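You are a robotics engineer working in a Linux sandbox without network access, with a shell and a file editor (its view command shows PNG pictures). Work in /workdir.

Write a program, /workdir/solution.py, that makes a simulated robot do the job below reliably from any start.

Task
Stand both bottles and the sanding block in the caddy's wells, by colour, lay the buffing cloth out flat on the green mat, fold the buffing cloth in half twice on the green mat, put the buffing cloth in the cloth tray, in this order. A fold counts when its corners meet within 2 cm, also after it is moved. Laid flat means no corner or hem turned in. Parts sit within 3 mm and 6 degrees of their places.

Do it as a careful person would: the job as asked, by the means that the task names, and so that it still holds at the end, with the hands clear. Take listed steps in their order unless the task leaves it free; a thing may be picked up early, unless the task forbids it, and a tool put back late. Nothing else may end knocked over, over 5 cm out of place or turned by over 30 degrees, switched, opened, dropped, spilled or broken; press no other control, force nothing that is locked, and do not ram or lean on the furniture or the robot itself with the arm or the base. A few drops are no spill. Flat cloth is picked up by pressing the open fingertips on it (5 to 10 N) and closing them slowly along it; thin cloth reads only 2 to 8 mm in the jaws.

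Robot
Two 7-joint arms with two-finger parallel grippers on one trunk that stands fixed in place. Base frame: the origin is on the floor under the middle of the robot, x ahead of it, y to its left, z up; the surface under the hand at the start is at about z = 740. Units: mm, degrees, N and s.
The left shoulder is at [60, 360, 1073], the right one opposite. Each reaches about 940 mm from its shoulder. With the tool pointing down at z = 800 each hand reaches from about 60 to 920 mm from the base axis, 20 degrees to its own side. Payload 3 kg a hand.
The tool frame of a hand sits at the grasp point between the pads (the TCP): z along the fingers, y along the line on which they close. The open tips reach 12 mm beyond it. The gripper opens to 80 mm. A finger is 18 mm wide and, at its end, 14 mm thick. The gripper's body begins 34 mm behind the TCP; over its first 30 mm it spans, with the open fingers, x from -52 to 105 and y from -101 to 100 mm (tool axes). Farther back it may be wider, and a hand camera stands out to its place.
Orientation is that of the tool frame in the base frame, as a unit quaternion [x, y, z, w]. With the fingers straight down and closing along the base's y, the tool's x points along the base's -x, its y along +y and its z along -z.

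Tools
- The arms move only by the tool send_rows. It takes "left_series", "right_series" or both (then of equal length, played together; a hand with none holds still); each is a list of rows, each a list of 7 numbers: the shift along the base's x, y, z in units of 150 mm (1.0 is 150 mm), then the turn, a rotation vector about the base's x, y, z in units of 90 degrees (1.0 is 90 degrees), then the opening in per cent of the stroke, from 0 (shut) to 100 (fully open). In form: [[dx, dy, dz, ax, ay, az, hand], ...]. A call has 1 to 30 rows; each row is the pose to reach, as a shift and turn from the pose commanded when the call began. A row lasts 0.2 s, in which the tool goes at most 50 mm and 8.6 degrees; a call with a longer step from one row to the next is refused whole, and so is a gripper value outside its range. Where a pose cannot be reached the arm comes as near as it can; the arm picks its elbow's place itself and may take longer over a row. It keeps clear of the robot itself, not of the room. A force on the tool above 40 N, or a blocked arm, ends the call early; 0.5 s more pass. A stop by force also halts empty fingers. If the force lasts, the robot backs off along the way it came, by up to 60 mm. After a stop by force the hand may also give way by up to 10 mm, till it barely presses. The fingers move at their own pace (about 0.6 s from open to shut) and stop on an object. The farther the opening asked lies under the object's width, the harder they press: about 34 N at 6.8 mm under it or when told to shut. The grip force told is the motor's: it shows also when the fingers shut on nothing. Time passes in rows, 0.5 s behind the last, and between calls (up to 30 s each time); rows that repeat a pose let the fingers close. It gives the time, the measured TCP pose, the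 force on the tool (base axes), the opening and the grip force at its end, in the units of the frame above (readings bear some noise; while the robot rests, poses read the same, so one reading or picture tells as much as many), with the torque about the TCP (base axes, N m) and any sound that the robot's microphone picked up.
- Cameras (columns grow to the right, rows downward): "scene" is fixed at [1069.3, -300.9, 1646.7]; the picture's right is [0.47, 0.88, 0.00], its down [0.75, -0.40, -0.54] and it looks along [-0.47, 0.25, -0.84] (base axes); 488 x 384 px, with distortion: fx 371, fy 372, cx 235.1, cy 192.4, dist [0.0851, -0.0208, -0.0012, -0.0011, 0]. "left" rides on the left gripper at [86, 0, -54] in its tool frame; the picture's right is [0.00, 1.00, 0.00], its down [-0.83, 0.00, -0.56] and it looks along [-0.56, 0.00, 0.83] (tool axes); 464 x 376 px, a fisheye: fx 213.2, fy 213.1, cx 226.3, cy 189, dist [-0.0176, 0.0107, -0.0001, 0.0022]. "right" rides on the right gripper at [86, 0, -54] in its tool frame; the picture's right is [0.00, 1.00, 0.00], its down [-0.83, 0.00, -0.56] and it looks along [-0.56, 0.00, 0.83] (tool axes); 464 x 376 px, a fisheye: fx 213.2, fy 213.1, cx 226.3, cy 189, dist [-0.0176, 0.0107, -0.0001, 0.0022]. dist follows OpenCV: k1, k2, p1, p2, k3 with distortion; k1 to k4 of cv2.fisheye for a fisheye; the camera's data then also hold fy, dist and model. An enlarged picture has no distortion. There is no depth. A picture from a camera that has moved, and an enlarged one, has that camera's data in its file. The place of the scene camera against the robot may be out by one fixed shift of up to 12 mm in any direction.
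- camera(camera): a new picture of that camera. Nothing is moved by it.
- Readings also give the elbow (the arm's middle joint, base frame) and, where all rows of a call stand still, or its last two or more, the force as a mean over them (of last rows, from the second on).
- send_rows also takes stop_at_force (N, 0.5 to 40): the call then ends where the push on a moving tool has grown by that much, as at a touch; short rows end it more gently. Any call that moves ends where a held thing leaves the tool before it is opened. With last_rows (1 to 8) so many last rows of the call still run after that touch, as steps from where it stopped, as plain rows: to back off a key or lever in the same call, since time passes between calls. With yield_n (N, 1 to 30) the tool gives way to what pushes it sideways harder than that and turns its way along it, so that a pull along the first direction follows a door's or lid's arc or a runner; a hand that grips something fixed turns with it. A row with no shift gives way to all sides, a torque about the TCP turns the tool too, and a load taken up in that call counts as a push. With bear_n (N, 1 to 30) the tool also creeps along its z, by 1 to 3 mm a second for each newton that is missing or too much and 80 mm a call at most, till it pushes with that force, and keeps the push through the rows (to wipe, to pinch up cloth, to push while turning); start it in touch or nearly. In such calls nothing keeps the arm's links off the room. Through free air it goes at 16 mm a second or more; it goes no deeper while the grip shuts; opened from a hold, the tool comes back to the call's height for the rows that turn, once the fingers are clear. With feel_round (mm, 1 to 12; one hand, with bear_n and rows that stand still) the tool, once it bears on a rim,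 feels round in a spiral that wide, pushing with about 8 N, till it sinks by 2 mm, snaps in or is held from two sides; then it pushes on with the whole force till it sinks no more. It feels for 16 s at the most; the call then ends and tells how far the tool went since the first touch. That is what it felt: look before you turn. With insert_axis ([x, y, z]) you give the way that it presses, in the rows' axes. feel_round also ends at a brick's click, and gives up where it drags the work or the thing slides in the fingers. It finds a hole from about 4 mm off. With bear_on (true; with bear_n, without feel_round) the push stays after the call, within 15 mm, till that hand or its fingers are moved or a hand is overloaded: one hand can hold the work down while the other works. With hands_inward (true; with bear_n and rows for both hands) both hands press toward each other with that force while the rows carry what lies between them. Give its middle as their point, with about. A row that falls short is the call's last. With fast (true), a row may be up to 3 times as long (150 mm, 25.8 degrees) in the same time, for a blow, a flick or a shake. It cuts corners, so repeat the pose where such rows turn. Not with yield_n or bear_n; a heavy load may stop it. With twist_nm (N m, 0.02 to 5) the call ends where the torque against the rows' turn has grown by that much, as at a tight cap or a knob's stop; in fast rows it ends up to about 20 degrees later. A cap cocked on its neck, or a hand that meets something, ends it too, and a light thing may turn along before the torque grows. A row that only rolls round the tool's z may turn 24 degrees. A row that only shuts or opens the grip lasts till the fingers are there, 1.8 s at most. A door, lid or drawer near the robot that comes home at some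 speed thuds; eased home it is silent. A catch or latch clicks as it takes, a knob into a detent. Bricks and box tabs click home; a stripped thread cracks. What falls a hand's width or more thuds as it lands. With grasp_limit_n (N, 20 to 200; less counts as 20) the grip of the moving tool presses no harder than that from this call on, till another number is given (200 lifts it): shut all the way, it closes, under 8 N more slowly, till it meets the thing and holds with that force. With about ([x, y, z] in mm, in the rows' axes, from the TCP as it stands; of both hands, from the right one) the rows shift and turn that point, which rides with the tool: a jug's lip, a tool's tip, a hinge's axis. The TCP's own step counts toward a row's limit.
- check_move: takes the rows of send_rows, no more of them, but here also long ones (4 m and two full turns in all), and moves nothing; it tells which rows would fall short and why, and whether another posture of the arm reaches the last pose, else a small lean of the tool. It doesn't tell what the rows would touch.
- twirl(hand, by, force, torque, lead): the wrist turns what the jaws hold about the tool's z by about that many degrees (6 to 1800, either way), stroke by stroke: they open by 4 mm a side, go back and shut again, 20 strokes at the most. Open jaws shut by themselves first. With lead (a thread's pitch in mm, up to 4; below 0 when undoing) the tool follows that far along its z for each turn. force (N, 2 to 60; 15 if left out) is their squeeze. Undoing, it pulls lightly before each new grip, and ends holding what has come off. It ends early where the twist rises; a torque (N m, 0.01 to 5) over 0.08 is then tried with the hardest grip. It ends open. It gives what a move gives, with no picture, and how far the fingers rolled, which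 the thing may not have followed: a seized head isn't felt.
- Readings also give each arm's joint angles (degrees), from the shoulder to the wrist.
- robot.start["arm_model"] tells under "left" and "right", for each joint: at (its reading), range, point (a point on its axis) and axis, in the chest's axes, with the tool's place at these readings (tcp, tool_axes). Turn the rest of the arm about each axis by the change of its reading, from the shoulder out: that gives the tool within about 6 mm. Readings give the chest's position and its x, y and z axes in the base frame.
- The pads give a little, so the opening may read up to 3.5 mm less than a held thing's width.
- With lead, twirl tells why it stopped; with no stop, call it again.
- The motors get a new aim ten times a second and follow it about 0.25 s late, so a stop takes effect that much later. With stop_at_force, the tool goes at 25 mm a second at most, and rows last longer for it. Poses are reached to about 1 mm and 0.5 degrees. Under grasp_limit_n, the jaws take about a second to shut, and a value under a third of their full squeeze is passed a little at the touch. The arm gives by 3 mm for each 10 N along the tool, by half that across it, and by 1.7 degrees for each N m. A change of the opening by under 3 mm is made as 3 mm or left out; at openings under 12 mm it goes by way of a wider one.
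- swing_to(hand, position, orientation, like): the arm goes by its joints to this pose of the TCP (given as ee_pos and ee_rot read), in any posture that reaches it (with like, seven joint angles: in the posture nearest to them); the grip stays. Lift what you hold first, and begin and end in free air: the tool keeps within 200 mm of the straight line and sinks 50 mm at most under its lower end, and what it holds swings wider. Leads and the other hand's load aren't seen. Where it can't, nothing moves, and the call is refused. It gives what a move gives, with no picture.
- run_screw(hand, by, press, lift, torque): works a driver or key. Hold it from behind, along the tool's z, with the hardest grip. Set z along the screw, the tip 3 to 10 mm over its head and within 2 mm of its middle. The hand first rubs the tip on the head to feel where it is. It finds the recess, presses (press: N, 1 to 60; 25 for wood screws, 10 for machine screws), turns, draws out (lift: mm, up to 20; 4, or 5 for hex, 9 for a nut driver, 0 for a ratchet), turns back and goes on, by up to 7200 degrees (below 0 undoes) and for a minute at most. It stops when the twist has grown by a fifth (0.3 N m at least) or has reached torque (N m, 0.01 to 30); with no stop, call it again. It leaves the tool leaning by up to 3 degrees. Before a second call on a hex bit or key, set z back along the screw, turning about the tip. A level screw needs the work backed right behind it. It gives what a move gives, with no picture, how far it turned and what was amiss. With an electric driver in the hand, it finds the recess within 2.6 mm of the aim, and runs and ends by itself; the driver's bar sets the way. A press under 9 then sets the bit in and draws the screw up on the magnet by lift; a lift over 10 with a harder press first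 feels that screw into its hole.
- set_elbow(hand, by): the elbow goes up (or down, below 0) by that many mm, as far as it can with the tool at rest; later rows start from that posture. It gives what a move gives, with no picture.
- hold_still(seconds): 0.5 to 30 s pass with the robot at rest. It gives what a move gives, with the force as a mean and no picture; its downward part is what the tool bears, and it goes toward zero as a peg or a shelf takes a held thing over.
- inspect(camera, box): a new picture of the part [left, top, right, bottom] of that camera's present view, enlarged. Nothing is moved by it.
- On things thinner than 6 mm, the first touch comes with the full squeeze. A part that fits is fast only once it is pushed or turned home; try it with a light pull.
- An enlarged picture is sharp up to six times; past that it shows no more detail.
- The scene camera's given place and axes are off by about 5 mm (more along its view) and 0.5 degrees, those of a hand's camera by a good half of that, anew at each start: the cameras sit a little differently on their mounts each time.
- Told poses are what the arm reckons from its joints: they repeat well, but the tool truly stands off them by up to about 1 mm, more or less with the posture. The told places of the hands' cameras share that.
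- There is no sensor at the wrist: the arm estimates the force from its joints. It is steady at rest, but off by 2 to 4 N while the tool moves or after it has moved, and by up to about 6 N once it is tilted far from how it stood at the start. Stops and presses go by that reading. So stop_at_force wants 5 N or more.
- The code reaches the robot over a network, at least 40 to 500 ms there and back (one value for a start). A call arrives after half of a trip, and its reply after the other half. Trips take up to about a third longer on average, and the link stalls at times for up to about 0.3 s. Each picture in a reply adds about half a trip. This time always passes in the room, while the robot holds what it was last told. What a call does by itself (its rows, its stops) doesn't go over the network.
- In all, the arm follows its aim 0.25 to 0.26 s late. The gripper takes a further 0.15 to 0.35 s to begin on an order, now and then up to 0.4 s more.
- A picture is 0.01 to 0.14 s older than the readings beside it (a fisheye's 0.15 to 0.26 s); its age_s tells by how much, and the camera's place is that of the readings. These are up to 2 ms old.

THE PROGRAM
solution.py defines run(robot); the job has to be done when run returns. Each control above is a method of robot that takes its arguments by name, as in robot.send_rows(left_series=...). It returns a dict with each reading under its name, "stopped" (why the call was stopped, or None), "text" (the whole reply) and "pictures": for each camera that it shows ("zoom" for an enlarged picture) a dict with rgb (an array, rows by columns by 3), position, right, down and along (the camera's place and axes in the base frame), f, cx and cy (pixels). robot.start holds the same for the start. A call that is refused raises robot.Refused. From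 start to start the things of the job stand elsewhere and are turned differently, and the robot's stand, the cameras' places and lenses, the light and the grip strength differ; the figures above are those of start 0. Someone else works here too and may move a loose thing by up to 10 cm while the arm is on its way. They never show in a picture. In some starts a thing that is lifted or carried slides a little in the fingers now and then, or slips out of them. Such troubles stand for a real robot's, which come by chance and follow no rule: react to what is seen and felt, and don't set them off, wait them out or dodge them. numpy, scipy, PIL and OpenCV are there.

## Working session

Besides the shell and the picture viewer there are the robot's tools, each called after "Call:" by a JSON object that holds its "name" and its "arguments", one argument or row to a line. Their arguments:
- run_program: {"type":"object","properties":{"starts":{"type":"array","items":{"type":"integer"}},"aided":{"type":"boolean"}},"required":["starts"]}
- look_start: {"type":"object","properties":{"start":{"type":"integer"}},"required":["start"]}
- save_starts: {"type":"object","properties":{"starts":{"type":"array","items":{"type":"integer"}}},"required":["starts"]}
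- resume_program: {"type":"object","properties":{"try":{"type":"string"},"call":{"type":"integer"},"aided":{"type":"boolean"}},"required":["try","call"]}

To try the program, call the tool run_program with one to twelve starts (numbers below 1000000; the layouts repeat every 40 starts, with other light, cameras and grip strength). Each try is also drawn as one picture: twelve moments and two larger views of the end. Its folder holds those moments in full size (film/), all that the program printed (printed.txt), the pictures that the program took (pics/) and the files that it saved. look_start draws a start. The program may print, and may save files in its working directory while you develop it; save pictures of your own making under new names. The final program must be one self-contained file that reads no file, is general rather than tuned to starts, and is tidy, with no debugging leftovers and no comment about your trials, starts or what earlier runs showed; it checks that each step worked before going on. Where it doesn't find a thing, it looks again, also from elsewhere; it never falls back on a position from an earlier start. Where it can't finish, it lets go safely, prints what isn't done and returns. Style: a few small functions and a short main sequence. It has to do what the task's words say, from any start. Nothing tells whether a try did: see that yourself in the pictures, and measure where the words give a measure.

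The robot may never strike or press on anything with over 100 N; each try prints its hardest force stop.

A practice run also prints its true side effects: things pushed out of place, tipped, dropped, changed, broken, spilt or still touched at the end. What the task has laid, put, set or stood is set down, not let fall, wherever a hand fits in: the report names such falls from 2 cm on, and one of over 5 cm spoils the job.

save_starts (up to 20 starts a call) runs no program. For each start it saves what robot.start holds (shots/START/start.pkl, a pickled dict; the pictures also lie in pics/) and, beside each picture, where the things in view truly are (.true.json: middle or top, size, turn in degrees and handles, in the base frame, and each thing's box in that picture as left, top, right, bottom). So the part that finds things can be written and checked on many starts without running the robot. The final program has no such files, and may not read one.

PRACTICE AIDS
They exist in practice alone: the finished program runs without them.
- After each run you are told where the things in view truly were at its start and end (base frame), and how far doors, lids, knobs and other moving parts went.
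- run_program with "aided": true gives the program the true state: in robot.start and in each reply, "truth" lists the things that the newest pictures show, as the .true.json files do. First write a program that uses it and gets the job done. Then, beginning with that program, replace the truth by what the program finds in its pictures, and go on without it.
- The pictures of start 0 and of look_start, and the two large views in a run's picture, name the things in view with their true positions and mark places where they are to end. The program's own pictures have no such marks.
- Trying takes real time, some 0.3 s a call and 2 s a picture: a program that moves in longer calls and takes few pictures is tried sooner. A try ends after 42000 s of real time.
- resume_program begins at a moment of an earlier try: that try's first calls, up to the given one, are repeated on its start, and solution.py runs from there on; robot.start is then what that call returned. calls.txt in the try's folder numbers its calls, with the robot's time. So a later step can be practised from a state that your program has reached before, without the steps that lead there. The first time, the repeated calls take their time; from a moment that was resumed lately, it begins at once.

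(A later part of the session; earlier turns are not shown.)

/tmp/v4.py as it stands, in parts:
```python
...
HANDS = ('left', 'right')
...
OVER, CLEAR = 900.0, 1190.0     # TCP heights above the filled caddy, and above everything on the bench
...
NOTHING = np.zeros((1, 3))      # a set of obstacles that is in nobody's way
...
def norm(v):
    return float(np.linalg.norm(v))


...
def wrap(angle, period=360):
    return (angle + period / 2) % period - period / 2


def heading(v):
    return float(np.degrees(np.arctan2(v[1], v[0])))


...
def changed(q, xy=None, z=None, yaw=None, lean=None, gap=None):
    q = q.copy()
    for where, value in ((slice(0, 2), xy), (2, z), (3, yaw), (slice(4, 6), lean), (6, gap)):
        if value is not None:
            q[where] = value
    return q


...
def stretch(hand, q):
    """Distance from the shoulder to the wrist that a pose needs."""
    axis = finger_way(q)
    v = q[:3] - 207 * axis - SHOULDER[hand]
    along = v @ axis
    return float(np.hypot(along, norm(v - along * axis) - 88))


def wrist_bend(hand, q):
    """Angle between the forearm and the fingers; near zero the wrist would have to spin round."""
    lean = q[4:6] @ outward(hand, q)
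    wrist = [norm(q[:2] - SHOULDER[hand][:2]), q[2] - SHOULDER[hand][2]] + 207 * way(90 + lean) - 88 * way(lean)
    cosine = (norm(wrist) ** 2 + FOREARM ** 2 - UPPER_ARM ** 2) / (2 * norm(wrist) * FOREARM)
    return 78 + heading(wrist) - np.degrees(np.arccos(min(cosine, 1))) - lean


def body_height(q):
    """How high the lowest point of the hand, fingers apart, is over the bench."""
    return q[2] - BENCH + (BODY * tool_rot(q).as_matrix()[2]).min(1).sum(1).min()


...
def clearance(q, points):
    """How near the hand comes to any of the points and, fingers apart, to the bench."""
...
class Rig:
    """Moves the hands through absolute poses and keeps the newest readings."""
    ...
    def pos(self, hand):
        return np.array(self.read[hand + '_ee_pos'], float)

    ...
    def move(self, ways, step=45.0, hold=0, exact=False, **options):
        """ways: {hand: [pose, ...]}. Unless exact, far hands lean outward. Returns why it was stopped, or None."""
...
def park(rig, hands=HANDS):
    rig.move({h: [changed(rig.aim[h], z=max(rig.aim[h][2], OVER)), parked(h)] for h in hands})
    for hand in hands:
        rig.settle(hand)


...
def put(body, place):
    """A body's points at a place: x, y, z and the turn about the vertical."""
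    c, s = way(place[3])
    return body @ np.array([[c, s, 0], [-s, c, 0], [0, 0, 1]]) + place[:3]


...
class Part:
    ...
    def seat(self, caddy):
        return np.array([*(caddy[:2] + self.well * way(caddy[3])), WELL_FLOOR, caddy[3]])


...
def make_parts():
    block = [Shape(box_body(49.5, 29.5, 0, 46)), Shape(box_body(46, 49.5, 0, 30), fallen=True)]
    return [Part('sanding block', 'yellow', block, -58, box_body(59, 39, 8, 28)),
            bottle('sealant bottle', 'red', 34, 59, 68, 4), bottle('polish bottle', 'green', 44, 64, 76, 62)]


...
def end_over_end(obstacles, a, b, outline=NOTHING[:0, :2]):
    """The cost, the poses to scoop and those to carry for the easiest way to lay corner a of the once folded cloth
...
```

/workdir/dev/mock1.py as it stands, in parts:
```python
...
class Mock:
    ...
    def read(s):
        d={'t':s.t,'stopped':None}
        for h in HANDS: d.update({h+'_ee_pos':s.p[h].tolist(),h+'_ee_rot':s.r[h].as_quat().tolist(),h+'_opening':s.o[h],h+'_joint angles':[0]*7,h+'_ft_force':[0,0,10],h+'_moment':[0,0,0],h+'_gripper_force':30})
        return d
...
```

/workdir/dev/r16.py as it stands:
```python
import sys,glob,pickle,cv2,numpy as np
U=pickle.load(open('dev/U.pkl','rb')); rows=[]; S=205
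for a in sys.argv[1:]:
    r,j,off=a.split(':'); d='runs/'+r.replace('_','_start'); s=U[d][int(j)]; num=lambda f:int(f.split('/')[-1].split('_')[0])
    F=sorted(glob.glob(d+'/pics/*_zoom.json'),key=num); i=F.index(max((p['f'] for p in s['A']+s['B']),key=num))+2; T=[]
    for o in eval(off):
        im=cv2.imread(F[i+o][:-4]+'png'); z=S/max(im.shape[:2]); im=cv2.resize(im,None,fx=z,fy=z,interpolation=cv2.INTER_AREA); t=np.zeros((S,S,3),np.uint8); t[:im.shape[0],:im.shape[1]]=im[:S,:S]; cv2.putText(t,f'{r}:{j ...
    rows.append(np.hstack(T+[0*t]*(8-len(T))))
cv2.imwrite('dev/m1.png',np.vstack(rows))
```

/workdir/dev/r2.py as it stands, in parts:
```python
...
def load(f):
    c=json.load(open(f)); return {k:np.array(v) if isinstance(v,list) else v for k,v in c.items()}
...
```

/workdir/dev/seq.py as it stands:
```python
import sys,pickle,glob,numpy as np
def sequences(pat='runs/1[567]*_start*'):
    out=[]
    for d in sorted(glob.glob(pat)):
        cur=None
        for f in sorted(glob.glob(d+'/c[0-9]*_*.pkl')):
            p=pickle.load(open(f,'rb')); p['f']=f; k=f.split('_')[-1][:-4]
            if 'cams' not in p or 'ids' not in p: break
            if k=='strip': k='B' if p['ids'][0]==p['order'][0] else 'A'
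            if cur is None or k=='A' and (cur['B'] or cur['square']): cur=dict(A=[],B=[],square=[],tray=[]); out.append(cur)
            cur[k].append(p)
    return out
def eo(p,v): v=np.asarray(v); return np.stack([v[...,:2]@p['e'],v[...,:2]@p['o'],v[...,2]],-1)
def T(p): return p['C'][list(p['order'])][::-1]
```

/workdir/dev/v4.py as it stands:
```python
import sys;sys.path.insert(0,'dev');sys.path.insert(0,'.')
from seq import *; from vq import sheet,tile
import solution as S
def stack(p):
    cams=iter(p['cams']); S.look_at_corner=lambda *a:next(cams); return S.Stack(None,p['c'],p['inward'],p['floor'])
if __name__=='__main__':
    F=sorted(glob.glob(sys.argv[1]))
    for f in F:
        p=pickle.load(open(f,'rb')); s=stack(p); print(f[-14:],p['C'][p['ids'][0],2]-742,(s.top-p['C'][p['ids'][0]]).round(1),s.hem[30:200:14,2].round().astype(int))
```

```bash
cd /workdir && cat > /tmp/q1.py <<'E'
import sys,pickle,numpy as np
sys.path.insert(0,'/tmp')
from v4 import *
U=pickle.load(open('dev/U.pkl','rb'))
for d in U:
    for j,s in enumerate(U[d]):
        if not s['A']: continue
        a=s['A'][-1]['c']; b=s['B'][-1]['c']
        cost,spots,path=end_over_end(NOTHING,a,b)
        print(d[5:],j,len(s['square']),a.round(),b.round(),round(cost),[[round(stretch(h,q)) for h,q in p.items()] for p in [spots]+path],[round(max(norm(q[4:6]) for q in p.values())) for p in path],[round(min(wrist_bend(h,q) for h,q in p.items())) for p in [spots]+path], round(wrap(heading(path[0]['left']-path[0]['right'])-90)))
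E
python3 /tmp/q1.py 2>&1 | cut -c1-300 | head -60
```

```text
199_start248 0 0 [585. -39.] [532. 242.] 209 [[673, 512], [671, 540], [650, 561], [627, 592], [614, 625]] [22, 22, 22, 22] [-8, 13, 19, 22, 23] -79
199_start248 1 6 [601. -39.] [539. 243.] 214 [[684, 523], [680, 549], [658, 568], [635, 598], [620, 631]] [22, 22, 22, 22] [-7, 14, 19, 22, 23] -78
199_start248 2 2 [555.   0.] [541. 279.] 212 [[689, 526], [656, 559], [640, 587], [626, 626], [620, 659]] [22, 22, 22, 22] [5, 18, 25, 30, 31] -87
199_start251 0 1 [529. 266.] [636.   0.] 70 [[603, 661], [627, 612], [649, 592], [679, 576], [702, 569]] [22, 22, 22, 24] [24, 22, 20, 16, 8] -68
200_start20 0 3 [498. 211.] [595. -61.] 64 [[582, 600], [608, 548], [633, 527], [665, 511], [698, 508]] [22, 22, 22, 22] [14, 13, 13, 9, 2] -70
200_start21 0 2 [503. 148.] [ 589. -117.] 114 [[602, 556], [633, 506], [659, 487], [694, 474], [700, 463]] [22, 22, 22, 30] [8, 8, 8, 4, -14] -72
200_start22 0 2 [530. 161.] [ 638. -116.] 169 [[620, 583], [651, 539], [678, 524], [702, 505], [701, 492]] [22, 22, 26, 44] [11, 11, 11, 2, -31] -69
200_start22 1 0 [540. 152.] [ 647. -120.] 193 [[632, 584], [664, 542], [691, 527], [700, 499], [702, 497]] [22, 22, 32, 48] [11, 11, 11, -7, -35] -69
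200_start22 2 2 [527. 155.] [ 631. -112.] 148 [[619, 577], [650, 533], [678, 518], [703, 499], [702, 489]] [22, 22, 26, 40] [10, 11, 11, 1, -25] -69
200_start23 0 2 [ 518. -230.] [636.  32.] 69 [[627, 593], [582, 621], [565, 646], [552, 679], [545, 700]] [22, 22, 22, 26] [18, 17, 16, 13, 2] 66
200_start24 0 4 [ 517. -214.] [608.  54.] 84 [[614, 601], [562, 627], [542, 650], [525, 682], [515, 699]] [22, 22, 22, 26] [16, 15, 14, 10, -2] 71
200_start24 1 3 [ 514. -187.] [629.  76.] 96 [[593, 597], [548, 627], [533, 654], [522, 689], [511, 702]] [22, 22, 22, 30] [12, 12, 12, 9, -8] 66
200_start25 0 1 [ 584. -178.] [605. 112.] 392 [[629, 686], [563, 696], [528, 701], [491, 701], [477, 701]] [24, 28, 36, 46] [21, 15, 8, -9, -31] 86
200_start26 0 3 [601. -54.] [540. 223.] 303 [[682, 506], [677, 531], [654, 549], [630, 579], [616, 609]] [22, 22, 22, 22] [-9, 12, 17, 20, 20] -78
200_start27 0 3 [498. 199.] [552. -87.] 90 [[594, 589], [616, 528], [637, 501], [666, 477], [697, 467]] [22, 22, 22, 22] [15, 13, 12, 7, -1] -79
200_start27 1 3 [511. 206.] [556. -79.] 111 [[606, 603], [626, 540], [646, 512], [674, 486], [701, 476]] [22, 22, 22, 22] [17, 15, 13, 8, 0] -81
200_start28 0 3 [569. 207.] [631. -77.] 248 [[659, 640], [680, 585], [701, 562], [698, 523], [700, 510]] [22, 22, 32, 42] [21, 19, 17, -2, -23] -78
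200_start28 1 3 [557. 176.] [654. -95.] 204 [[645, 612], [674, 567], [699, 550], [699, 516], [699, 514]] [22, 22, 34, 48] [15, 15, 14, -7, -32] -70
200_start29 0 1 [550. 179.] [ 621. -104.] 205 [[645, 608], [669, 555], [692, 534], [699, 501], [701, 489]] [22, 22, 30, 42] [16, 14, 14, -2, -27] -76
200_start31 0 3 [572. -21.] [494. 258.] 74 [[681, 519], [636, 534], [613, 552], [588, 582], [572, 617]] [22, 22, 22, 22] [1, 12, 17, 20, 21] -74
200_start31 1 4 [561.   1.] [501. 285.] 86 [[672, 526], [631, 548], [611, 570], [590, 604], [577, 641]] [22, 22, 22, 22] [3, 15, 20, 24, 26] -78
200_start31 2 3 [593. -33.] [500. 243.] 110 [[676, 517], [648, 536], [623, 551], [596, 577], [577, 609]] [22, 22, 22, 22] [-9, 11, 16, 19, 19] -71
201_start266 0 4 [602. -60.] [537. 219.] 307 [[684, 503], [677, 526], [654, 544], [629, 573], [613, 604]] [22, 22, 22, 22] [-10, 11, 16, 19, 19] -77
201_start266 1 4 [591. -48.] [535. 233.] 214 [[681, 511], [677, 538], [656, 558], [632, 588], [619, 621]] [22, 22, 22, 22] [-8, 13, 18, 21, 22] -79
201_start266 2 2 [593. -56.] [534. 231.] 238 [[686, 508], [681, 534], [659, 552], [635, 582], [618, 619]] [22, 22, 22, 22] [-9, 12, 17, 20, 22] -79
201_start268 0 0 [569. 179.] [668. -98.] 236 [[656, 622], [684, 578], [698, 553], [698, 523], [703, 523]] [22, 26, 38, 52] [16, 16, 10, -12, -36] -70
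201_start268 1 0 [574. 193.] [664. -68.] 218 [[659, 635], [686, 590], [698, 564], [702, 535], [702, 536]] [22, 26, 36, 46] [19, 18, 11, -7, -27] -71
201_start268 2 2 [568. 190.] [650. -90.] 242 [[658, 628], [683, 579], [700, 555], [702, 522], [700, 515]] [22, 24, 34, 48] [18, 17, 13, -6, -32] -74
201_start271 0 4 [597. -17.] [516. 264.] 128 [[680, 530], [656, 554], [634, 572], [609, 600], [592, 634]] [22, 22, 22, 22] [-7, 14, 19, 22, 24] -74
201_start30 0 3 [479. 170.] [ 506. -118.] 101 [[589, 556], [610, 488], [631, 458], [659, 430], [689, 418]] [22, 22, 22, 22] [12, 10, 9, 3, -6] -85
201_start32 0 3 [ 506. -197.] [588.  81.] 91 [[594, 595], [539, 621], [517, 645], [499, 676], [487, 698]] [22, 22, 22, 26] [14, 13, 12, 8, -5] 74
201_start33 0 4 [ 511. -111.] [477. 167.] 150 [[670, 419], [645, 445], [621, 467], [595, 501], [582, 533]] [22, 22, 22, 22] [-20, 4, 9, 12, 11] -83
201_start33 1 3 [ 543. -153.] [478. 130.] 322 [[683, 414], [664, 425], [635, 440], [604, 466], [581, 501]] [22, 22, 22, 22] [-23, -1, 4, 6, 5] -77
201_start34 0 2 [574. 194.] [651. -84.] 257 [[663, 635], [687, 585], [697, 557], [698, 524], [700, 519]] [22, 26, 36, 48] [20, 18, 11, -8, -31] -74
201_start35 0 2 [478. 151.] [ 577. -127.] 97 [[576, 543], [607, 492], [634, 473], [670, 460], [700, 453]] [22, 22, 22, 26] [6, 7, 6, 3, -10] -70
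201_start36 0 6 [458. 209.] [527. -76.] 61 [[550, 574], [573, 512], [596, 485], [627, 461], [661, 451]] [22, 22, 22, 22] [13, 11, 10, 5, -3] -76
201_start36 1 3 [467. 182.] [560. -92.] 69 [[559, 559], [587, 505], [613, 483], [648, 466], [682, 464]] [22, 22, 22, 22] [9, 9, 8, 4, -3] -71
201_start37 0 2 [450. 185.] [556. -74.] 64 [[537, 552], [567, 500], [594, 480], [630, 466], [659, 467]] [22, 22, 22, 22] [7, 8, 7, 4, -2] -68
201_start38 0 2 [569. -66.] [537. 226.] 257 [[681, 488], [681, 519], [661, 542], [640, 575], [625, 616]] [22, 22, 22, 22] [-10, 12, 17, 21, 22] -84
201_start39 0 4 [ 547. -279.] [639.  -1.] 116 [[681, 622], [628, 642], [607, 663], [587, 690], [568, 703]] [22, 22, 22, 28] [29, 25, 23, 18, 3] 72
201_start39 1 2 [ 555. -280.] [648.  -4.] 137 [[687, 630], [635, 650], [614, 671], [595, 698], [570, 698]] [22, 22, 22, 32] [30, 26, 24, 19, -2] 71
```

```bash
cd /workdir && ls shots | tr '\n' ' '; ls shots/28/pics; cat shots/28/pics/000_scene.true.json | head -c 2500; grep -n "def fill_caddy" -A42 src/c2_parts.py
```

```text
0 1 10 11 12 13 14 15 16 17 18 19 2 3 4 5 6 7 8 9 210:def fill_caddy(rig, mat, tray):
211-    """Stands the three parts in their wells. Returns points all over the filled caddy."""
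212-    side = -np.sign(mat.local(tray.centre)[1])
213-    hand, around = 'left' if side > 0 else 'right', mat.at(0, side * 310)
214-    parts = make_parts()
215-    loose, seen, misses, calibrated = parts, set(), 0, False
216-    for attempt in range(24):
217-        cam = look_over_parts(rig, hand, around, misses + sum(len(p.failed) for p in loose) % 3)
218-        dbg_pic(rig, 'wide')
219-        caddy = spot_caddy(cam, parts, around)
220-        misses += 1
221-        if misses > 7:
222-            break
223-        if caddy is None:
224-            continue
225-        around = (mat.at(0, side * 330) + caddy[:2]) / 2
226-        if not calibrated:
227-            calibrated = calibrate(rig, hand, parts, caddy)
228-            cam = remounted(cam, rig.mount[hand])
229-        caddy, loose = check_caddy(rig, hand, parts, caddy)
230-        sleeves = np.vstack([put(p.sleeve[1::2], caddy) for p in parts])
231-        if not loose:
232-            return np.vstack([put(p.shape.skin, p.place) for p in parts] + [sleeves])
233-        seen |= {p for p in loose if p not in seen and spot_part(cam, p, caddy, mat, 0.6 if misses < 4 else 0.52)}
234-        if not seen.issuperset(loose):
235-            continue
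236-        seen, misses, clutter = set(), 0, spot_clutter(cam, caddy, mat)
237-        if parts[0] in loose and parts[0].upset:
238-            find_block_top(rig, hand, parts[0], attempt < 16)
239-        rig.settle(hand, ELBOW_IN)
240-        fallen, upright = ([p for p in loose if p.shape.fallen == state] for state in (True, False))
241-        part, cost, take, give = next_part(hand, parts, upright, caddy, clutter) if upright else [np.inf] * 4
242-        if fallen and cost > 100:
243-            part = fallen[attempt % len(fallen)]
244-        obstacles = np.vstack([surroundings(part, parts, caddy, clutter), sleeves])
245-        if part.shape.fallen:
246-            stand_up(rig, hand, mat, part, obstacles)
247-        else:
248-            part.upset |= not seat_part(rig, hand, mat, part, take, give, obstacles)
249-    raise Failed('not in the caddy: ' + ', '.join(p.name for p in loose))ls: cannot access 'shots/28/pics': No such file or directory
cat: shots/28/pics/000_scene.true.json: No such file or directory
```

Call:
{"name": "save_starts", "arguments": {
  "starts": [268]
}}

```text
shots/268: start.pkl, pics/000_scene.true.json, pics/000_right.true.json, pics/000_left.true.json
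```

```bash
cd /workdir && cat shots/268/pics/000_scene.true.json | tr -d ' \n' | head -c 3000; echo; grep -n "def make_parts" -A25 src/c1_partsee.py; grep -n "class Part" -A22 src/c1_partsee.py
```

```text
{"time_s":0.0,"things":[{"name":"polishbottle","centre":[951.0,-292.0,790.0],"size":[44.0,44.0,100.0],"yaw":47.0,"tilt":0,"foot_top_z":[740.0,840.0],"box":[176,268,193,292]},{"name":"sealantbottle","centre":[528.0,-245.0,786.0],"size":[34.0,34.0,92.0],"yaw":46.0,"tilt":0,"foot_top_z":[740.0,832.0],"box":[190,161,201,181]},{"name":"sandingblock","centre":[652.0,-371.0,763.0],"size":[50.0,30.0,46.0],"yaw":-78.0,"tilt":0,"foot_top_z":[740.0,786.0],"box":[153,196,171,212]},{"name":"buffingcloth","centre":[745.0,80.0,762.0],"corners":[[783.0,-6.0,745.0],[822.0,148.0,754.0],[644.0,99.0,746.0],[650.0,25.0,746.0]],"top_z":798.0,"own_corners":[[803.0,76.0,743.0],[822.0,148.0,754.0],[673.0,68.0,753.0],[783.0,-6.0,745.0]],"lies_open":0.27,"box":[264,191,313,239]},{"name":"greenmat","top":[725.0,62.0,742.0],"size":[390.0,370.0],"yaw":80.0},{"name":"clothtray","top":[782.0,423.0,744.0],"size":[204.0,204.0],"yaw":70.0},{"name":"wiringchart","centre":[309.0,-669.0,930.0],"size":[420.0,130.0,380.0],"yaw":80.0,"tilt":0,"foot_top_z":[740.0,1120.0],"box":[13,55,132,152]},{"name":"breakoutbox","centre":[462.0,-695.0,786.0],"size":[220.0,100.0,92.0],"yaw":80.0,"tilt":0,"foot_top_z":[740.0,832.0],"box":[36,148,106,183]},{"name":"leftlampcluster","centre":[437.0,-899.0,804.0],"size":[150.0,98.0,128.0],"yaw":80.0,"tilt":0,"foot_top_z":[740.0,868.0],"box":[-21,137,43,180]},{"name":"greenplug","centre":[579.0,-639.0,746.0],"size":[13.0,13.0,52.0],"yaw":80.0,"tilt":90,"foot_top_z":[740.0,753.0],"box":[86,190,93,201]},{"name":"rightlampcluster","centre":[504.0,-494.0,804.0],"size":[150.0,98.0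,128.0],"yaw":80.0,"tilt":0,"foot_top_z":[740.0,868.0],"box":[99,144,153,187]},{"name":"blueplug","centre":[588.0,-589.0,746.0],"size":[13.0,13.0,52.0],"yaw":80.0,"tilt":90,"foot_top_z":[740.0,753.0],"box":[100,191,106,202]},{"name":"clothtray","centre":[782.0,423.0,752.0],"size":[210.0,210.0,25.0],"yaw":70.0,"tilt":0,"foot_top_z":[740.0,765.0],"box":[355,187,423,253]},{"name":"blueplug","centre":[596.0,-540.0,746.0],"size":[13.0,13.0,52.0],"yaw":80.0,"tilt":90,"foot_top_z":[740.0,753.0],"box":[114,192,119,203]},{"name":"redplug","centre":[604.0,-491.0,746.0],"size":[13.0,13.0,52.0],"yaw":80.0,"tilt":90,"foot_top_z":[740.0,753.0],"box":[127,192,133,204]},{"name":"bluetestlead","centre":[709.0,-585.0,742.0],"corners":[[781.0,-617.0,742.0],[787.0,-578.0,742.0],[620.0,-544.0,746.0],[611.0,-593.0,746.0]],"top_z":746.0,"box":[86,202,115,249]}]}
47:def make_parts():
48-    block = [Shape(box_body(49.5, 29.5, 0, 46)), Shape(box_body(46, 49.5, 0, 30), fallen=True)]
49-    return [Part('sanding block', 'yellow', block, -58, box_body(59, 39, 8, 28)),
50-            bottle('sealant bottle', 'red', 34, 59, 68, 4), bottle('polish bottle', 'green', 44, 64, 76, 62)]
51-
52-
53-def likeness(cam, mask, pieces):
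54-    """How well a colour's mask agrees with pieces that are put in their places, from 0 to 1."""
55-    drawn, near = np.zeros((2, *mask.shape), np.uint8)
56-    for distance, points, shade in sorted(((norm(p.mean(0) - cam['position']), p, c) for p, c in pieces),
57-                                          key=lambda e: -e[0]):
58-        hull = cv2.convexHull(np.clip(project(cam, points), -999, 999).round().astype(np.int32))
59-        cv2.fillConvexPoly(drawn, hull, shade)
60-        cv2.polylines(cv2.fillConvexPoly(near, hull, 1), [hull], True, 1, int(12 * cam['f'] / distance) + 1)
61-    seen = mask & near
62-    cross = cv2.getStructuringElement(cv2.MORPH_CROSS, (3, 3))
63-    return float(np.prod([(a & cv2.dilate(b, cross)).sum() / max(a.sum(), 1)
64-                          for a, b in ((seen, drawn), (drawn, seen))]))
65-
66-
67-def peaks(image, apart, least):
68-    """The cells of an image's local maxima, the highest first."""
69-    cells = zip(*np.nonzero((image == ndimage.maximum_filter(image, apart)) & (image > least)))
70-    return sorted(cells, key=lambda cell: -image[cell])
71-
72-
24:class Part:
25-    """A thing for the caddy, with its well's place along the caddy and that well's sleeve."""
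26-
27-    def __init__(self, name, colour, shapes, well, sleeve):
28-        self.name, self.colour, self.shapes, self.well = name, colour, shapes, well
29-        self.sleeve = sleeve + [well, 0, 0]
30-        self.shape, self.place, self.upset, self.failed = shapes[0], None, False, []
31-
32-    def seat(self, caddy):
33-        return np.array([*(caddy[:2] + self.well * way(caddy[3])), WELL_FLOOR, caddy[3]])
34-
35-
36-def bottle(name, colour, width, label, shoulder, well):
37-    def lying(points):
38-        return points[:, ::-1] + [-shoulder / 2, 0, width / 2]
39-
40-    body = round_body(width, 1, shoulder)
41-    pieces = [(round_body(width, 0, 31), 1), (round_body(width, 31, label), 0),
42-              (round_body(width, label, shoulder), 1), (round_body(22, shoulder + 8, shoulder + 24), 0)]
43-    shapes = [Shape(body, pieces), Shape(lying(body), [(lying(p), c) for p, c in pieces], True)]
44-    return Part(name, colour, shapes, well, round_body(width + 9.8, 8, 28))
45-
46-
```

View /workdir/runs/201_start268/film.png

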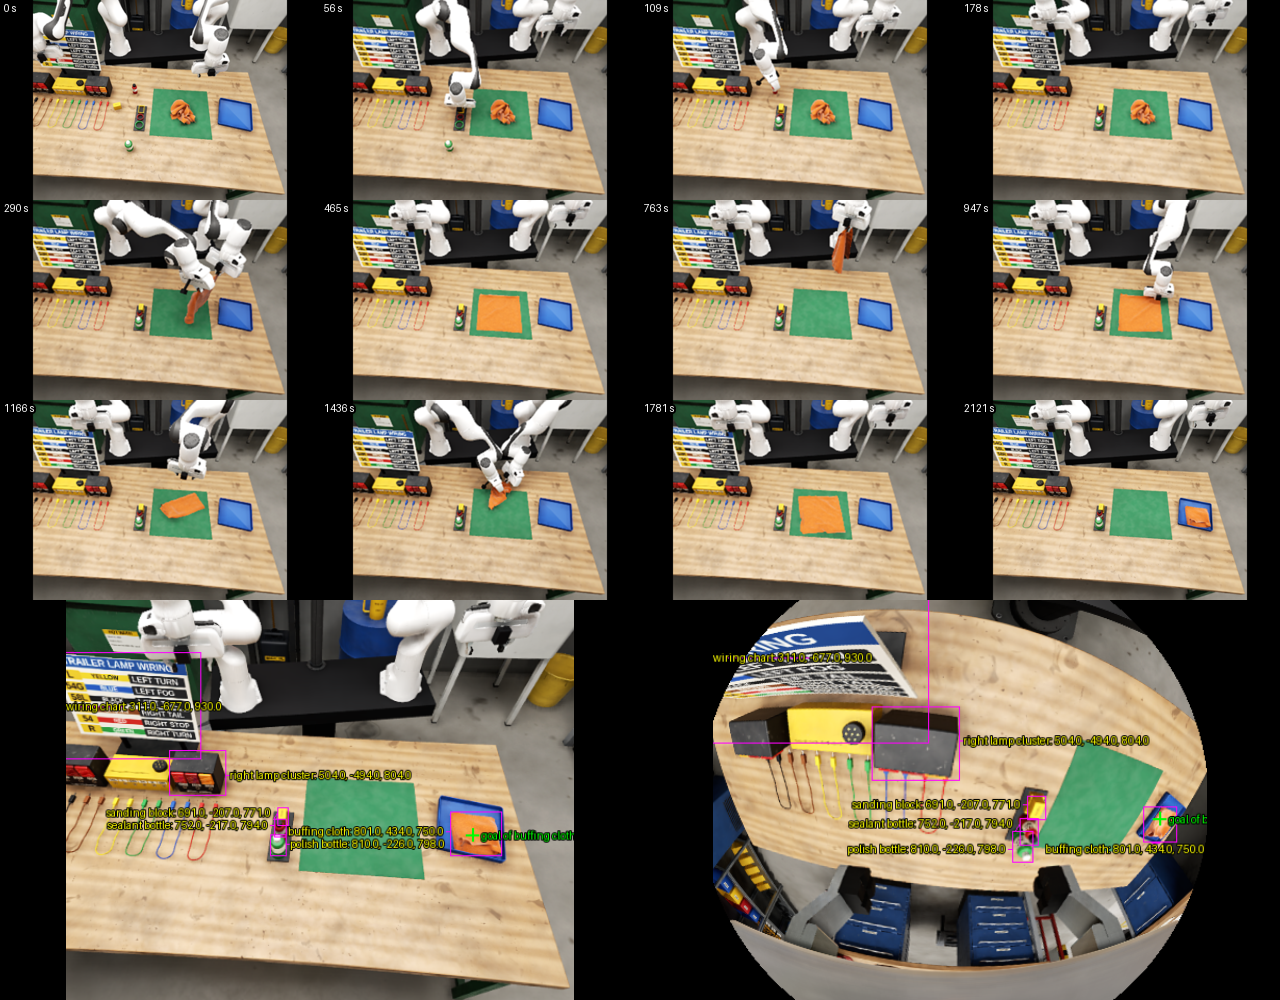

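```bash
cd /workdir && cat > /tmp/q2.py <<'E'
import sys,pickle,numpy as np,glob,json
sys.path.insert(0,'/tmp')
from v4 import *
U=pickle.load(open('dev/U.pkl','rb'))
d='runs/201_start268'
for j,s in enumerate(U[d]):
    print(j,[p['f'].split('/')[-1] for p in s['A']+s['B']])
    print(json.load(open(s['A'][-1]['f'])))
E
python3 /tmp/q2.py; ls runs/201_start268/pics | tail -3
```

```text
0 ['327_zoom.json', '343_zoom.json', '317_zoom.json', '338_zoom.json']
{'position': [451.0, 234.4, 1018.8], 'right': [0.4146, 0.91, -0.0023], 'down': [0.7499, -0.3402, 0.5675], 'along': [0.5156, -0.2371, -0.8234], 'f': 781.9, 'cx': 229.0, 'cy': 308.7, 'age_s': 0.152}
1 ['577_zoom.json', '567_zoom.json', '582_zoom.json']
{'position': [458.6, 253.4, 1018.5], 'right': [0.4703, 0.8825, -0.0057], 'down': [0.7294, -0.3851, 0.5654], 'along': [0.4967, -0.2701, -0.8248], 'f': 789.3, 'cx': 226.8, 'cy': 305.4, 'age_s': 0.17}
2 ['894_zoom.json', '903_zoom.json', '889_zoom.json']
{'position': [452.0, 248.3, 1019.2], 'right': [0.4698, 0.8828, -0.0014], 'down': [0.7265, -0.3857, 0.5686], 'along': [0.5014, -0.2682, -0.8226], 'f': 787.6, 'cx': 226.8, 'cy': 311.5, 'age_s': 0.158}
991_zoom.png
993_zoom.json
993_zoom.png
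```

```bash
cd /workdir && cat > /tmp/q2.py <<'E'
import sys,pickle,numpy as np,glob,json
sys.path.insert(0,'/tmp')
from v4 import *
U=pickle.load(open('dev/U.pkl','rb'))
d='runs/201_start268'
parts=make_parts(); caddy=np.array([748,-216,740,-9.])
obs=np.vstack([put(p.shape.skin,p.seat(caddy)) for p in parts]+[put(p.sleeve[1::2],caddy) for p in parts])
for j,s in enumerate(U[d]):
    a=s['A'][-1]['c']; b=s['B'][-1]['c']
    cost,spots,path=end_over_end(obs,a,b)
    print(j,round(cost))
    for p,p2 in zip(path,path[1:]):
        for t in np.linspace(0,1,5)[1:]:
            q={h:p[h]+(p2[h]-p[h])*t for h in HANDS}
            print('  ',[(q[h].round().tolist(),round(clearance(q[h],obs)),round(body_height(q[h])),round(stretch(h,q[h]))) for h in HANDS])
E
python3 /tmp/q2.py; sed -n 343,385p runs/201_start268/calls.txt | tr '\n' ';'; echo;  sed -n 582,625p runs/201_start268/calls.txt | tr '\n' ';'; echo;  sed -n 903,945p runs/201_start268/calls.txt | tr '\n' ';'
```

```text
0 236
   [([729.0, 114.0, 835.0, -160.0, -20.0, -7.0, 0.0], 103, 103, 687), ([635.0, 80.0, 835.0, 20.0, 22.0, 8.0, 0.0], 99, 99, 571)]
   [([733.0, 104.0, 840.0, -160.0, -19.0, -7.0, 0.0], 110, 110, 691), ([639.0, 70.0, 840.0, 20.0, 23.0, 8.0, 0.0], 102, 102, 565)]
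   [([736.0, 94.0, 845.0, -160.0, -18.0, -6.0, 0.0], 117, 117, 694), ([642.0, 60.0, 845.0, 20.0, 24.0, 8.0, 0.0], 105, 105, 559)]
   [([740.0, 83.0, 850.0, -160.0, -17.0, -6.0, 0.0], 124, 124, 698), ([646.0, 50.0, 850.0, 20.0, 24.0, 9.0, 0.0], 108, 108, 553)]
   [([744.0, 71.0, 847.0, -160.0, -14.0, -5.0, 0.0], 127, 127, 697), ([650.0, 37.0, 847.0, 20.0, 27.0, 10.0, 0.0], 99, 99, 544)]
   [([749.0, 59.0, 844.0, -160.0, -11.0, -4.0, 0.0], 130, 130, 697), ([655.0, 25.0, 844.0, 20.0, 30.0, 11.0, 0.0], 90, 90, 536)]
   [([753.0, 47.0, 841.0, -160.0, -8.0, -3.0, 0.0], 131, 131, 697), ([659.0, 13.0, 841.0, 20.0, 33.0, 12.0, 0.0], 81, 81, 529)]
   [([758.0, 34.0, 838.0, -160.0, -6.0, -2.0, 0.0], 129, 129, 698), ([664.0, 1.0, 838.0, 20.0, 36.0, 13.0, 0.0], 72, 72, 523)]
   [([762.0, 23.0, 829.0, -160.0, -2.0, -1.0, 0.0], 122, 122, 698), ([668.0, -11.0, 829.0, 20.0, 39.0, 14.0, 0.0], 56, 56, 520)]
   [([766.0, 11.0, 820.0, -160.0, 1.0, 0.0, 0.0], 113, 113, 699), ([672.0, -23.0, 820.0, 20.0, 42.0, 15.0, 0.0], 40, 40, 519)]
   [([770.0, -1.0, 811.0, -160.0, 4.0, 2.0, 0.0], 101, 103, 701), ([676.0, -35.0, 811.0, 20.0, 46.0, 16.0, 0.0], 25, 25, 520)]
   [([775.0, -13.0, 802.0, -160.0, 8.0, 3.0, 0.0], 88, 92, 703), ([681.0, -47.0, 802.0, 20.0, 49.0, 18.0, 0.0], 9, 9, 523)]
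1 218
   [([734.0, 126.0, 835.0, -161.0, -20.0, -7.0, 0.0], 103, 103, 689), ([639.0, 93.0, 835.0, 19.0, 22.0, 8.0, 0.0], 99, 99, 583)]
   [([737.0, 116.0, 840.0, -161.0, -19.0, -7.0, 0.0], 110, 110, 692), ([643.0, 83.0, 840.0, 19.0, 23.0, 8.0, 0.0], 102, 102, 576)]
   [([741.0, 106.0, 845.0, -161.0, -18.0, -6.0, 0.0], 117, 117, 695), ([646.0, 73.0, 845.0, 19.0, 24.0, 8.0, 0.0], 105, 105, 570)]
   [([744.0, 96.0, 850.0, -161.0, -17.0, -6.0, 0.0], 124, 124, 698), ([650.0, 63.0, 850.0, 19.0, 25.0, 9.0, 0.0], 108, 108, 564)]
   [([748.0, 83.0, 847.0, -161.0, -15.0, -5.0, 0.0], 126, 126, 699), ([654.0, 51.0, 847.0, 19.0, 27.0, 9.0, 0.0], 100, 100, 555)]
   [([753.0, 71.0, 844.0, -161.0, -12.0, -4.0, 0.0], 128, 128, 699), ([658.0, 38.0, 844.0, 19.0, 29.0, 10.0, 0.0], 92, 92, 548)]
   [([757.0, 59.0, 841.0, -161.0, -10.0, -3.0, 0.0], 130, 130, 701), ([662.0, 26.0, 841.0, 19.0, 32.0, 11.0, 0.0], 84, 84, 541)]
   [([761.0, 46.0, 838.0, -161.0, -8.0, -3.0, 0.0], 128, 128, 702), ([667.0, 14.0, 838.0, 19.0, 34.0, 12.0, 0.0], 76, 76, 535)]
   [([764.0, 39.0, 826.0, -161.0, -5.0, -2.0, 0.0], 118, 118, 701), ([669.0, 6.0, 826.0, 19.0, 36.0, 13.0, 0.0], 59, 59, 533)]
   [([766.0, 31.0, 814.0, -161.0, -3.0, -1.0, 0.0], 107, 107, 701), ([672.0, -1.0, 814.0, 19.0, 39.0, 13.0, 0.0], 42, 42, 533)]
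   [([769.0, 24.0, 802.0, -161.0, -0.0, -0.0, 0.0], 96, 96, 701), ([675.0, -9.0, 802.0, 19.0, 41.0, 14.0, 0.0], 26, 26, 534)]
   [([772.0, 16.0, 790.0, -161.0, 2.0, 1.0, 0.0], 84, 84, 702), ([677.0, -16.0, 790.0, 19.0, 43.0, 15.0, 0.0], 9, 9, 536)]
2 242
   [([724.0, 115.0, 835.0, -164.0, -21.0, -6.0, 0.0], 102, 102, 687), ([628.0, 87.0, 835.0, 16.0, 22.0, 6.0, 0.0], 100, 100, 573)]
   [([727.0, 105.0, 840.0, -164.0, -20.0, -6.0, 0.0], 108, 108, 691), ([631.0, 76.0, 840.0, 16.0, 22.0, 6.0, 0.0], 104, 104, 567)]
   [([730.0, 94.0, 845.0, -164.0, -20.0, -6.0, 0.0], 114, 114, 695), ([634.0, 66.0, 845.0, 16.0, 23.0, 7.0, 0.0], 108, 108, 561)]
   [([733.0, 84.0, 850.0, -164.0, -19.0, -6.0, 0.0], 120, 120, 700), ([637.0, 56.0, 850.0, 16.0, 23.0, 7.0, 0.0], 112, 112, 555)]
   [([737.0, 71.0, 847.0, -164.0, -17.0, -5.0, 0.0], 122, 122, 700), ([641.0, 43.0, 847.0, 16.0, 25.0, 7.0, 0.0], 104, 104, 546)]
   [([741.0, 59.0, 844.0, -164.0, -14.0, -4.0, 0.0], 124, 124, 700), ([645.0, 31.0, 844.0, 16.0, 28.0, 8.0, 0.0], 96, 96, 537)]
   [([744.0, 46.0, 841.0, -164.0, -12.0, -4.0, 0.0], 126, 126, 701), ([648.0, 18.0, 841.0, 16.0, 30.0, 9.0, 0.0], 88, 88, 529)]
   [([748.0, 34.0, 838.0, -164.0, -10.0, -3.0, 0.0], 127, 127, 702), ([652.0, 6.0, 838.0, 16.0, 33.0, 10.0, 0.0], 80, 80, 522)]
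   [([751.0, 23.0, 827.0, -164.0, -6.0, -2.0, 0.0], 118, 118, 700), ([655.0, -5.0, 827.0, 16.0, 36.0, 11.0, 0.0], 62, 62, 517)]
   [([755.0, 11.0, 816.0, -164.0, -3.0, -1.0, 0.0], 109, 109, 699), ([659.0, -17.0, 816.0, 16.0, 39.0, 12.0, 0.0], 44, 44, 514)]
   [([758.0, 0.0, 805.0, -164.0, 0.0, 0.0, 0.0], 99, 99, 699), ([662.0, -28.0, 805.0, 16.0, 43.0, 13.0, 0.0], 27, 27, 513)]
   [([761.0, -11.0, 794.0, -164.0, 4.0, 1.0, 0.0], 85, 87, 700), ([665.0, -39.0, 794.0, 16.0, 46.0, 14.0, 0.0], 9, 9, 515)]
343 769.1 s send_rows;344 770.6 s send_rows;345 772.2 s send_rows;346 774.4 s send_rows;347 774.5 s inspect;348 778.8 s send_rows;349 782.6 s send_rows;350 785.2 s send_rows;351 787.2 s send_rows;352 789.3 s send_rows;353 790.3 s send_rows;354 791.3 s send_rows;355 793.6 s send_rows;356 796.2 s send_rows;357 802.8 s send_rows;358 807.3 s send_rows;359 809.7 s send_rows;360 811.3 s send_rows;361 815.8 s send_rows;362 819.0 s send_rows;363 819.1 s inspect;364 821.0 s send_rows;365 821.1 s inspect;366 824.8 s send_rows;367 830.0 s send_rows;368 831.8 s send_rows;369 833.8 s send_rows;370 835.8 s send_rows;371 836.9 s send_rows;372 837.9 s send_rows;373 839.7 s send_rows;374 841.5 s send_rows;375 848.4 s send_rows;376 850.2 s send_rows;377 855.0 s send_rows;378 856.5 s send_rows;379 858.1 s send_rows;380 861.5 s send_rows;381 863.3 s swing_to;382 865.4 s swing_to;383 868.5 s send_rows;384 869.9 s swing_to;385 870.0 s inspect;
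582 1323.5 s send_rows;583 1325.3 s send_rows;584 1330.5 s send_rows;585 1335.3 s send_rows;586 1336.8 s send_rows;587 1338.4 s send_rows;588 1343.2 s send_rows;589 1346.3 s send_rows;590 1346.4 s inspect;591 1349.0 s send_rows;592 1350.8 s send_rows;593 1353.6 s send_rows;594 1354.7 s send_rows;595 1358.1 s send_rows;596 1360.0 s send_rows;597 1364.4 s send_rows;598 1369.2 s send_rows;599 1370.7 s send_rows;600 1372.3 s send_rows;601 1376.4 s send_rows;602 1376.5 s inspect;603 1379.3 s send_rows;604 1381.1 s send_rows;605 1383.9 s send_rows;606 1385.0 s send_rows;607 1388.5 s send_rows;608 1390.4 s send_rows;609 1395.4 s send_rows;610 1400.2 s send_rows;611 1401.7 s send_rows;612 1403.3 s send_rows;613 1408.3 s send_rows;614 1408.4 s inspect;615 1410.2 s send_rows;616 1410.3 s inspect;617 1414.5 s send_rows;618 1416.5 s swing_to;619 1423.4 s send_rows;620 1425.3 s send_rows;621 1427.2 s send_rows;622 1429.2 s send_rows;623 1430.2 s send_rows;624 1431.2 s send_rows;625 1432.4 s send_rows;
903 2085.4 s inspect;904 2087.5 s send_rows;905 2087.7 s inspect;906 2089.3 s send_rows;907 2089.5 s inspect;908 2092.1 s send_rows;909 2093.9 s send_rows;910 2096.1 s send_rows;911 2098.4 s send_rows;912 2099.6 s send_rows;913 2101.6 s send_rows;914 2101.7 s inspect;915 2103.4 s send_rows;916 2103.6 s inspect;917 2105.8 s send_rows;918 2107.7 s send_rows;919 2110.1 s send_rows;920 2112.1 s send_rows;921 2113.5 s send_rows;922 2115.6 s send_rows;923 2115.7 s inspect;924 2117.4 s send_rows;925 2117.5 s inspect;926 2121.2 s send_rows;
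```

```bash
cd /workdir && cp solution.py /tmp/sol_keep.py && cmp solution.py old/final_v3.py; sed -n 300,343p runs/201_start268/calls.txt | tr '\n' ';'; cp /tmp/v4.py solution.py && cat >> solution.py <<'E'


def run(robot):
    rig = Rig(robot)
    park(rig)
    for a, b in (((569, 179), (668, -98)), ((574, 193), (664, -68)), ((580, 185), (675, -92))):
        a, b = np.array(a, float), np.array(b, float)
        cost, spots, path = end_over_end(NOTHING, a, b)
        park(rig)
        print(rig.move({h: [changed(q, z=OVER), changed(q, z=830)] for h, q in spots.items()}))
        for p in path[:3]:
            t = rig.read['t']
            r = rig.move({h: [q] for h, q in p.items()}, step=18, hold=1, exact=True)
            print(r, round(rig.read['t'] - t, 1), [(rig.pos(h) - p[h][:3]).round(1).tolist() for h in HANDS], [rig.read[h + '_joint angles'] for h in HANDS], [rig.read[h + '_elbow'] for h in HANDS])
            if r: print(rig.read['text'][:600])
    print(robot.start['arm_model']['left'])
    raise RuntimeError('test only')
E
```

```text
300 669.9 s send_rows;301 670.0 s inspect;302 674.1 s send_rows;303 680.6 s send_rows;304 682.4 s send_rows;305 684.4 s send_rows;306 686.5 s send_rows;307 687.5 s send_rows;308 688.5 s send_rows;309 689.7 s send_rows;310 690.6 s send_rows;311 691.8 s send_rows;312 692.6 s send_rows;313 693.9 s send_rows;314 694.7 s send_rows;315 695.9 s send_rows;316 697.1 s send_rows;317 700.0 s send_rows;318 701.8 s send_rows;319 703.4 s send_rows;320 706.3 s send_rows;321 708.1 s send_rows;322 709.7 s send_rows;323 712.1 s send_rows;324 714.7 s send_rows;325 716.4 s send_rows;326 718.1 s send_rows;327 724.3 s send_rows;328 728.8 s swing_to;329 732.2 s send_rows;330 732.4 s inspect;331 735.3 s send_rows;332 735.4 s inspect;333 740.1 s send_rows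;334 740.2 s inspect;335 746.0 s send_rows;336 747.8 s send_rows;337 750.8 s send_rows;338 751.9 s send_rows;339 754.8 s send_rows;340 756.7 s send_rows;341 763.3 s send_rows;342 764.3 s send_rows;343 769.1 s send_rows;
```

Call:
{"name": "run_program", "arguments": {
  "starts": [268],
  "aided": true
}}

```text
start 268: the program crashed; ended at 49 s after 18 calls; force stops 0; side effects: none; picture: runs/203_start268/film.png
truly, at the start (base frame, mm): polish bottle middle [951.0, -292.0, 790.0], turned 47.0 degrees; sealant bottle middle [528.0, -245.0, 786.0], turned 46.0 degrees; sanding block middle [652.0, -371.0, 763.0], turned -78.0 degrees; buffing cloth middle [745.0, 80.0, 762.0], its own corners [[803.0, 76.0, 743.0], [822.0, 148.0, 754.0], [673.0, 68.0, 753.0], [783.0, -6.0, 745.0]], 27% lying open; green mat top [725.0, 62.0, 742.0], turned 80.0 degrees; cloth tray top [782.0, 423.0, 744.0], turned 70.0 degrees; wiring chart middle [309.0, -669.0, 930.0], turned 80.0 degrees; breakout box middle [462.0, -695.0, 786.0], turned 80.0 degrees; left lamp cluster middle [437.0, -899.0, 804.0], turned 80.0 degrees; green plug middle [579.0, -639.0, 746.0], turned 80.0 degrees; right lamp cluster middle [504.0, -494.0, 804.0], turned 80.0 degrees; blue plug middle [588.0, -589.0, 746.0], turned 80.0 degrees; cloth tray middle [782.0, 423.0, 752.0], turned 70.0 degrees; blue plug middle [596.0, -540.0, 746.0], turned 80.0 degrees; red plug middle [604.0, -491.0, 746.0], turned 80.0 degrees; blue test lead middle [709.0, -585.0, 742.0]
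truly, at the end (base frame, mm): polish bottle middle [951.0, -292.0, 790.0], turned 47.0 degrees; sealant bottle middle [528.0, -245.0, 786.0], turned 46.0 degrees; sanding block middle [652.0, -371.0, 763.0], turned -78.0 degrees; buffing cloth middle [745.0, 80.0, 762.0], its own corners [[803.0, 76.0, 743.0], [822.0, 148.0, 754.0], [673.0, 68.0, 753.0], [783.0, -6.0, 745.0]], 27% lying open; green mat top [725.0, 62.0, 742.0], turned 80.0 degrees; cloth tray top [782.0, 423.0, 744.0], turned 70.0 degrees; polishing caddy middle [750.0, -216.0, 754.0], turned 170.0 degrees; cloth tray middle [782.0, 423.0, 752.0], turned 70.0 degrees
-142.9], [22.6, 39.7, 11.0, 103.5, -45.8, 15.8, 51.9]] [[361.0, 262.8, 1155.0], [297.9, -244.1, 1264.9]]
None 1.6 [[0.3, -0.1, -0.2], [-0.0, 0.2, -0.1]] [[22.7, 62.1, 2.5, 54.4, 2.3, 67.8, -137.3], [43.4, 42.9, -22.4, 103.7, -71.5, -8.1, 85.7]] [[352.0, 234.1, 1148.0], [278.0, -196.0, 1251.9]]
None
None 1.8 [[-0.1, -0.2, 0.5], [-0.1, -1.2, 0.0]] [[18.1, 57.9, -4.6, 62.1, 16.3, 78.9, -152.0], [18.5, 47.7, 22.6, 93.7, -50.7, 27.2, 55.3]] [[358.0, 270.0, 1170.7], [319.9, -239.2, 1229.1]]
None 1.5 [[0.5, -0.2, -0.1], [-0.3, 0.7, 0.5]] [[20.7, 60.9, -4.4, 53.8, 14.7, 80.5, -147.4], [16.6, 42.6, 19.5, 99.6, -54.4, 21.3, 57.6]] [[357.9, 253.9, 1155.1], [312.0, -256.0, 1253.0]]
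None 1.9 [[-0.1, -0.2, -0.1], [-0.4, 0.0, 0.1]] [[25.9, 63.7, -5.9, 51.3, 11.3, 71.6, -142.0], [24.0, 41.4, 2.1, 101.6, -77.9, 4.7, 82.3]] [[350.9, 228.0, 1139.1], [305.9, -247.3, 1255.1]]
None
None 1.8 [[-0.8, -0.2, -0.3], [-0.5, -0.5, -0.3]] [[8.4, 58.8, 12.9, 62.1, 1.6, 78.0, -144.8], [14.6, 47.4, 26.2, 95.7, -55.6, 28.0, 57.8]] [[365.9, 296.0, 1167.8], [324.0, -253.8, 1232.0]]
None 1.5 [[-0.1, -0.5, -0.6], [0.5, 0.1, 0.3]] [[12.6, 61.3, 12.6, 54.3, 0.1, 79.2, -140.7], [11.0, 42.7, 24.7, 101.2, -60.7, 22.6, 60.6]] [[364.0, 273.0, 1154.0], [318.1, -274.8, 1253.9]]
None 1.4 [[0.5, -0.3, 0.4], [-0.1, -0.2, -0.1]] [[18.6, 62.1, 10.0, 55.1, -5.0, 67.5, -135.2], [19.5, 40.9, 6.4, 101.7, -91.4, 6.5, 93.2]] [[356.2, 245.0, 1149.0], [309.8, -262.0, 1257.9]]
{'at': [8.75, 11.83, 6.32, 113.24, -1.61, 54.97, 15.83], 'range': [[-164.0, 164.0], [-99.0, 99.0], [-164.0, 164.0], [6.0, 174.0], [-164.0, 164.0], [-33.0, 179.0], [-209.0, 119.0]], 'point': [[60.0, 360.0, 0.0], [60.0, 360.0, 0.0], [124.1, 350.1, 309.3], [202.0, 329.0, 292.5], [550.7, 232.4, 139.8], [550.7, 232.4, 139.8], [635.5, 208.3, 32.8]], 'axis': [[0.0, 0.0, -1.0], [0.1521, 0.9884, 0.0], [-0.2027, 0.0312, -0.9787], [0.2577, 0.966, -0.0226], [-0.7881, 0.2236, 0.5735], [0.2733, 0.9619, 0.0004], [-0.0007, -0.0002, 1.0]], 'slides': [False, False, False, False, False, False, False], 'tcp': [635.5, 208.4, -67.2], 'tool_axes': [[-1.0, 0.0005, -0.0007], [0.0005, 1.0, 0.0002], [0.0007, 0.0002, -1.0]]}
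Traceback (most recent call last):
  File "solution.py", line 2141, in run
    raise RuntimeError('test only')
RuntimeError: test only
```

```bash
cd /workdir && cp old/final_v3.py solution.py; cat > /tmp/q3.py <<'E'
import sys,pickle,numpy as np,glob,json
for d in sys.argv[1:]:
    L=[l.split() for l in open(f'runs/{d}/calls.txt')]; t=[float(l[1]) for l in L]; n=[l[3] for l in L]
    ins=[i for i in range(len(L)) if n[i]!='send_rows' and n[i]!='swing_to']
    for i,j in zip(ins,ins[1:]):
        dt=np.diff(t[i:j+1])
        # second fold: two slides of ~2.9 s each followed by shut and raise
        if j-i>20 and any(abs(dt[k]-dt[k+3])<.5 and 2.4<dt[k]<3.4 and dt[k+1]<2.3 and dt[k+2]<2.1 and dt[k-1]<1.6 for k in range(8,len(dt)-8)):
            k=[k for k in range(8,len(dt)-8) if abs(dt[k]-dt[k+3])<.5 and 2.4<dt[k]<3.4 and dt[k+1]<2.3 and dt[k+2]<2.1 and dt[k-1]<1.6][0]
            print(d,i+k+2,t[i],' '.join('%.1f'%x+('s' if n[i+1+k+m]=='swing_to' else '') for m,x in enumerate(dt[k:])))
E
python3 /tmp/q3.py 201_start268 201_start34 200_start28 200_start22 201_start266 201_start33 200_start24
```

```text
201_start268 317 670.0 2.9 1.8 1.6 2.9 1.8 1.6 2.4 2.6 1.7 1.7 6.2 4.5s 3.4 0.2
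201_start34 306 662.4 2.7 1.8 1.5 2.8 1.7 1.4 2.3 2.2 1.5 3.2 6.1 3.5 0.1
200_start28 1056 2481.4 2.9 2.3 1.7 3.4 2.3 1.5 2.4 2.3 2.9 3.3 5.3 1.7s 5.7s 3.5 1.4s 0.1
200_start22 1020 2468.7 3.1 1.9 1.7 3.4 2.6 1.5 2.5 2.3 2.4 3.3 5.3 2.0s 5.4s 3.5 1.5s 0.2
201_start33 963 2508.3 3.2 2.0 1.8 3.1 2.0 1.6 2.6 2.6 1.8 3.4 5.7 1.8s 3.4 1.7s 0.3
200_start24 432 1096.7 3.2 2.0 2.0 3.0 2.1 1.7 2.7 2.5 3.1 3.6 5.7 1.8s 3.8 0.4
200_start24 742 1892.5 3.1 2.1 1.9 3.1 2.1 2.4 2.7 2.5 2.5 3.5 5.5 1.8s 2.1s 3.8 1.7s 0.4
```

```bash
cd /workdir && python3 dev/r16.py "201_268:0:range(0,6)" "201_268:1:range(0,6)" "201_268:2:range(0,6)" "201_266:0:range(0,6)" "200_22:0:range(0,6)"  "200_22:1:range(0,6)"
```

```text
(no output)
```

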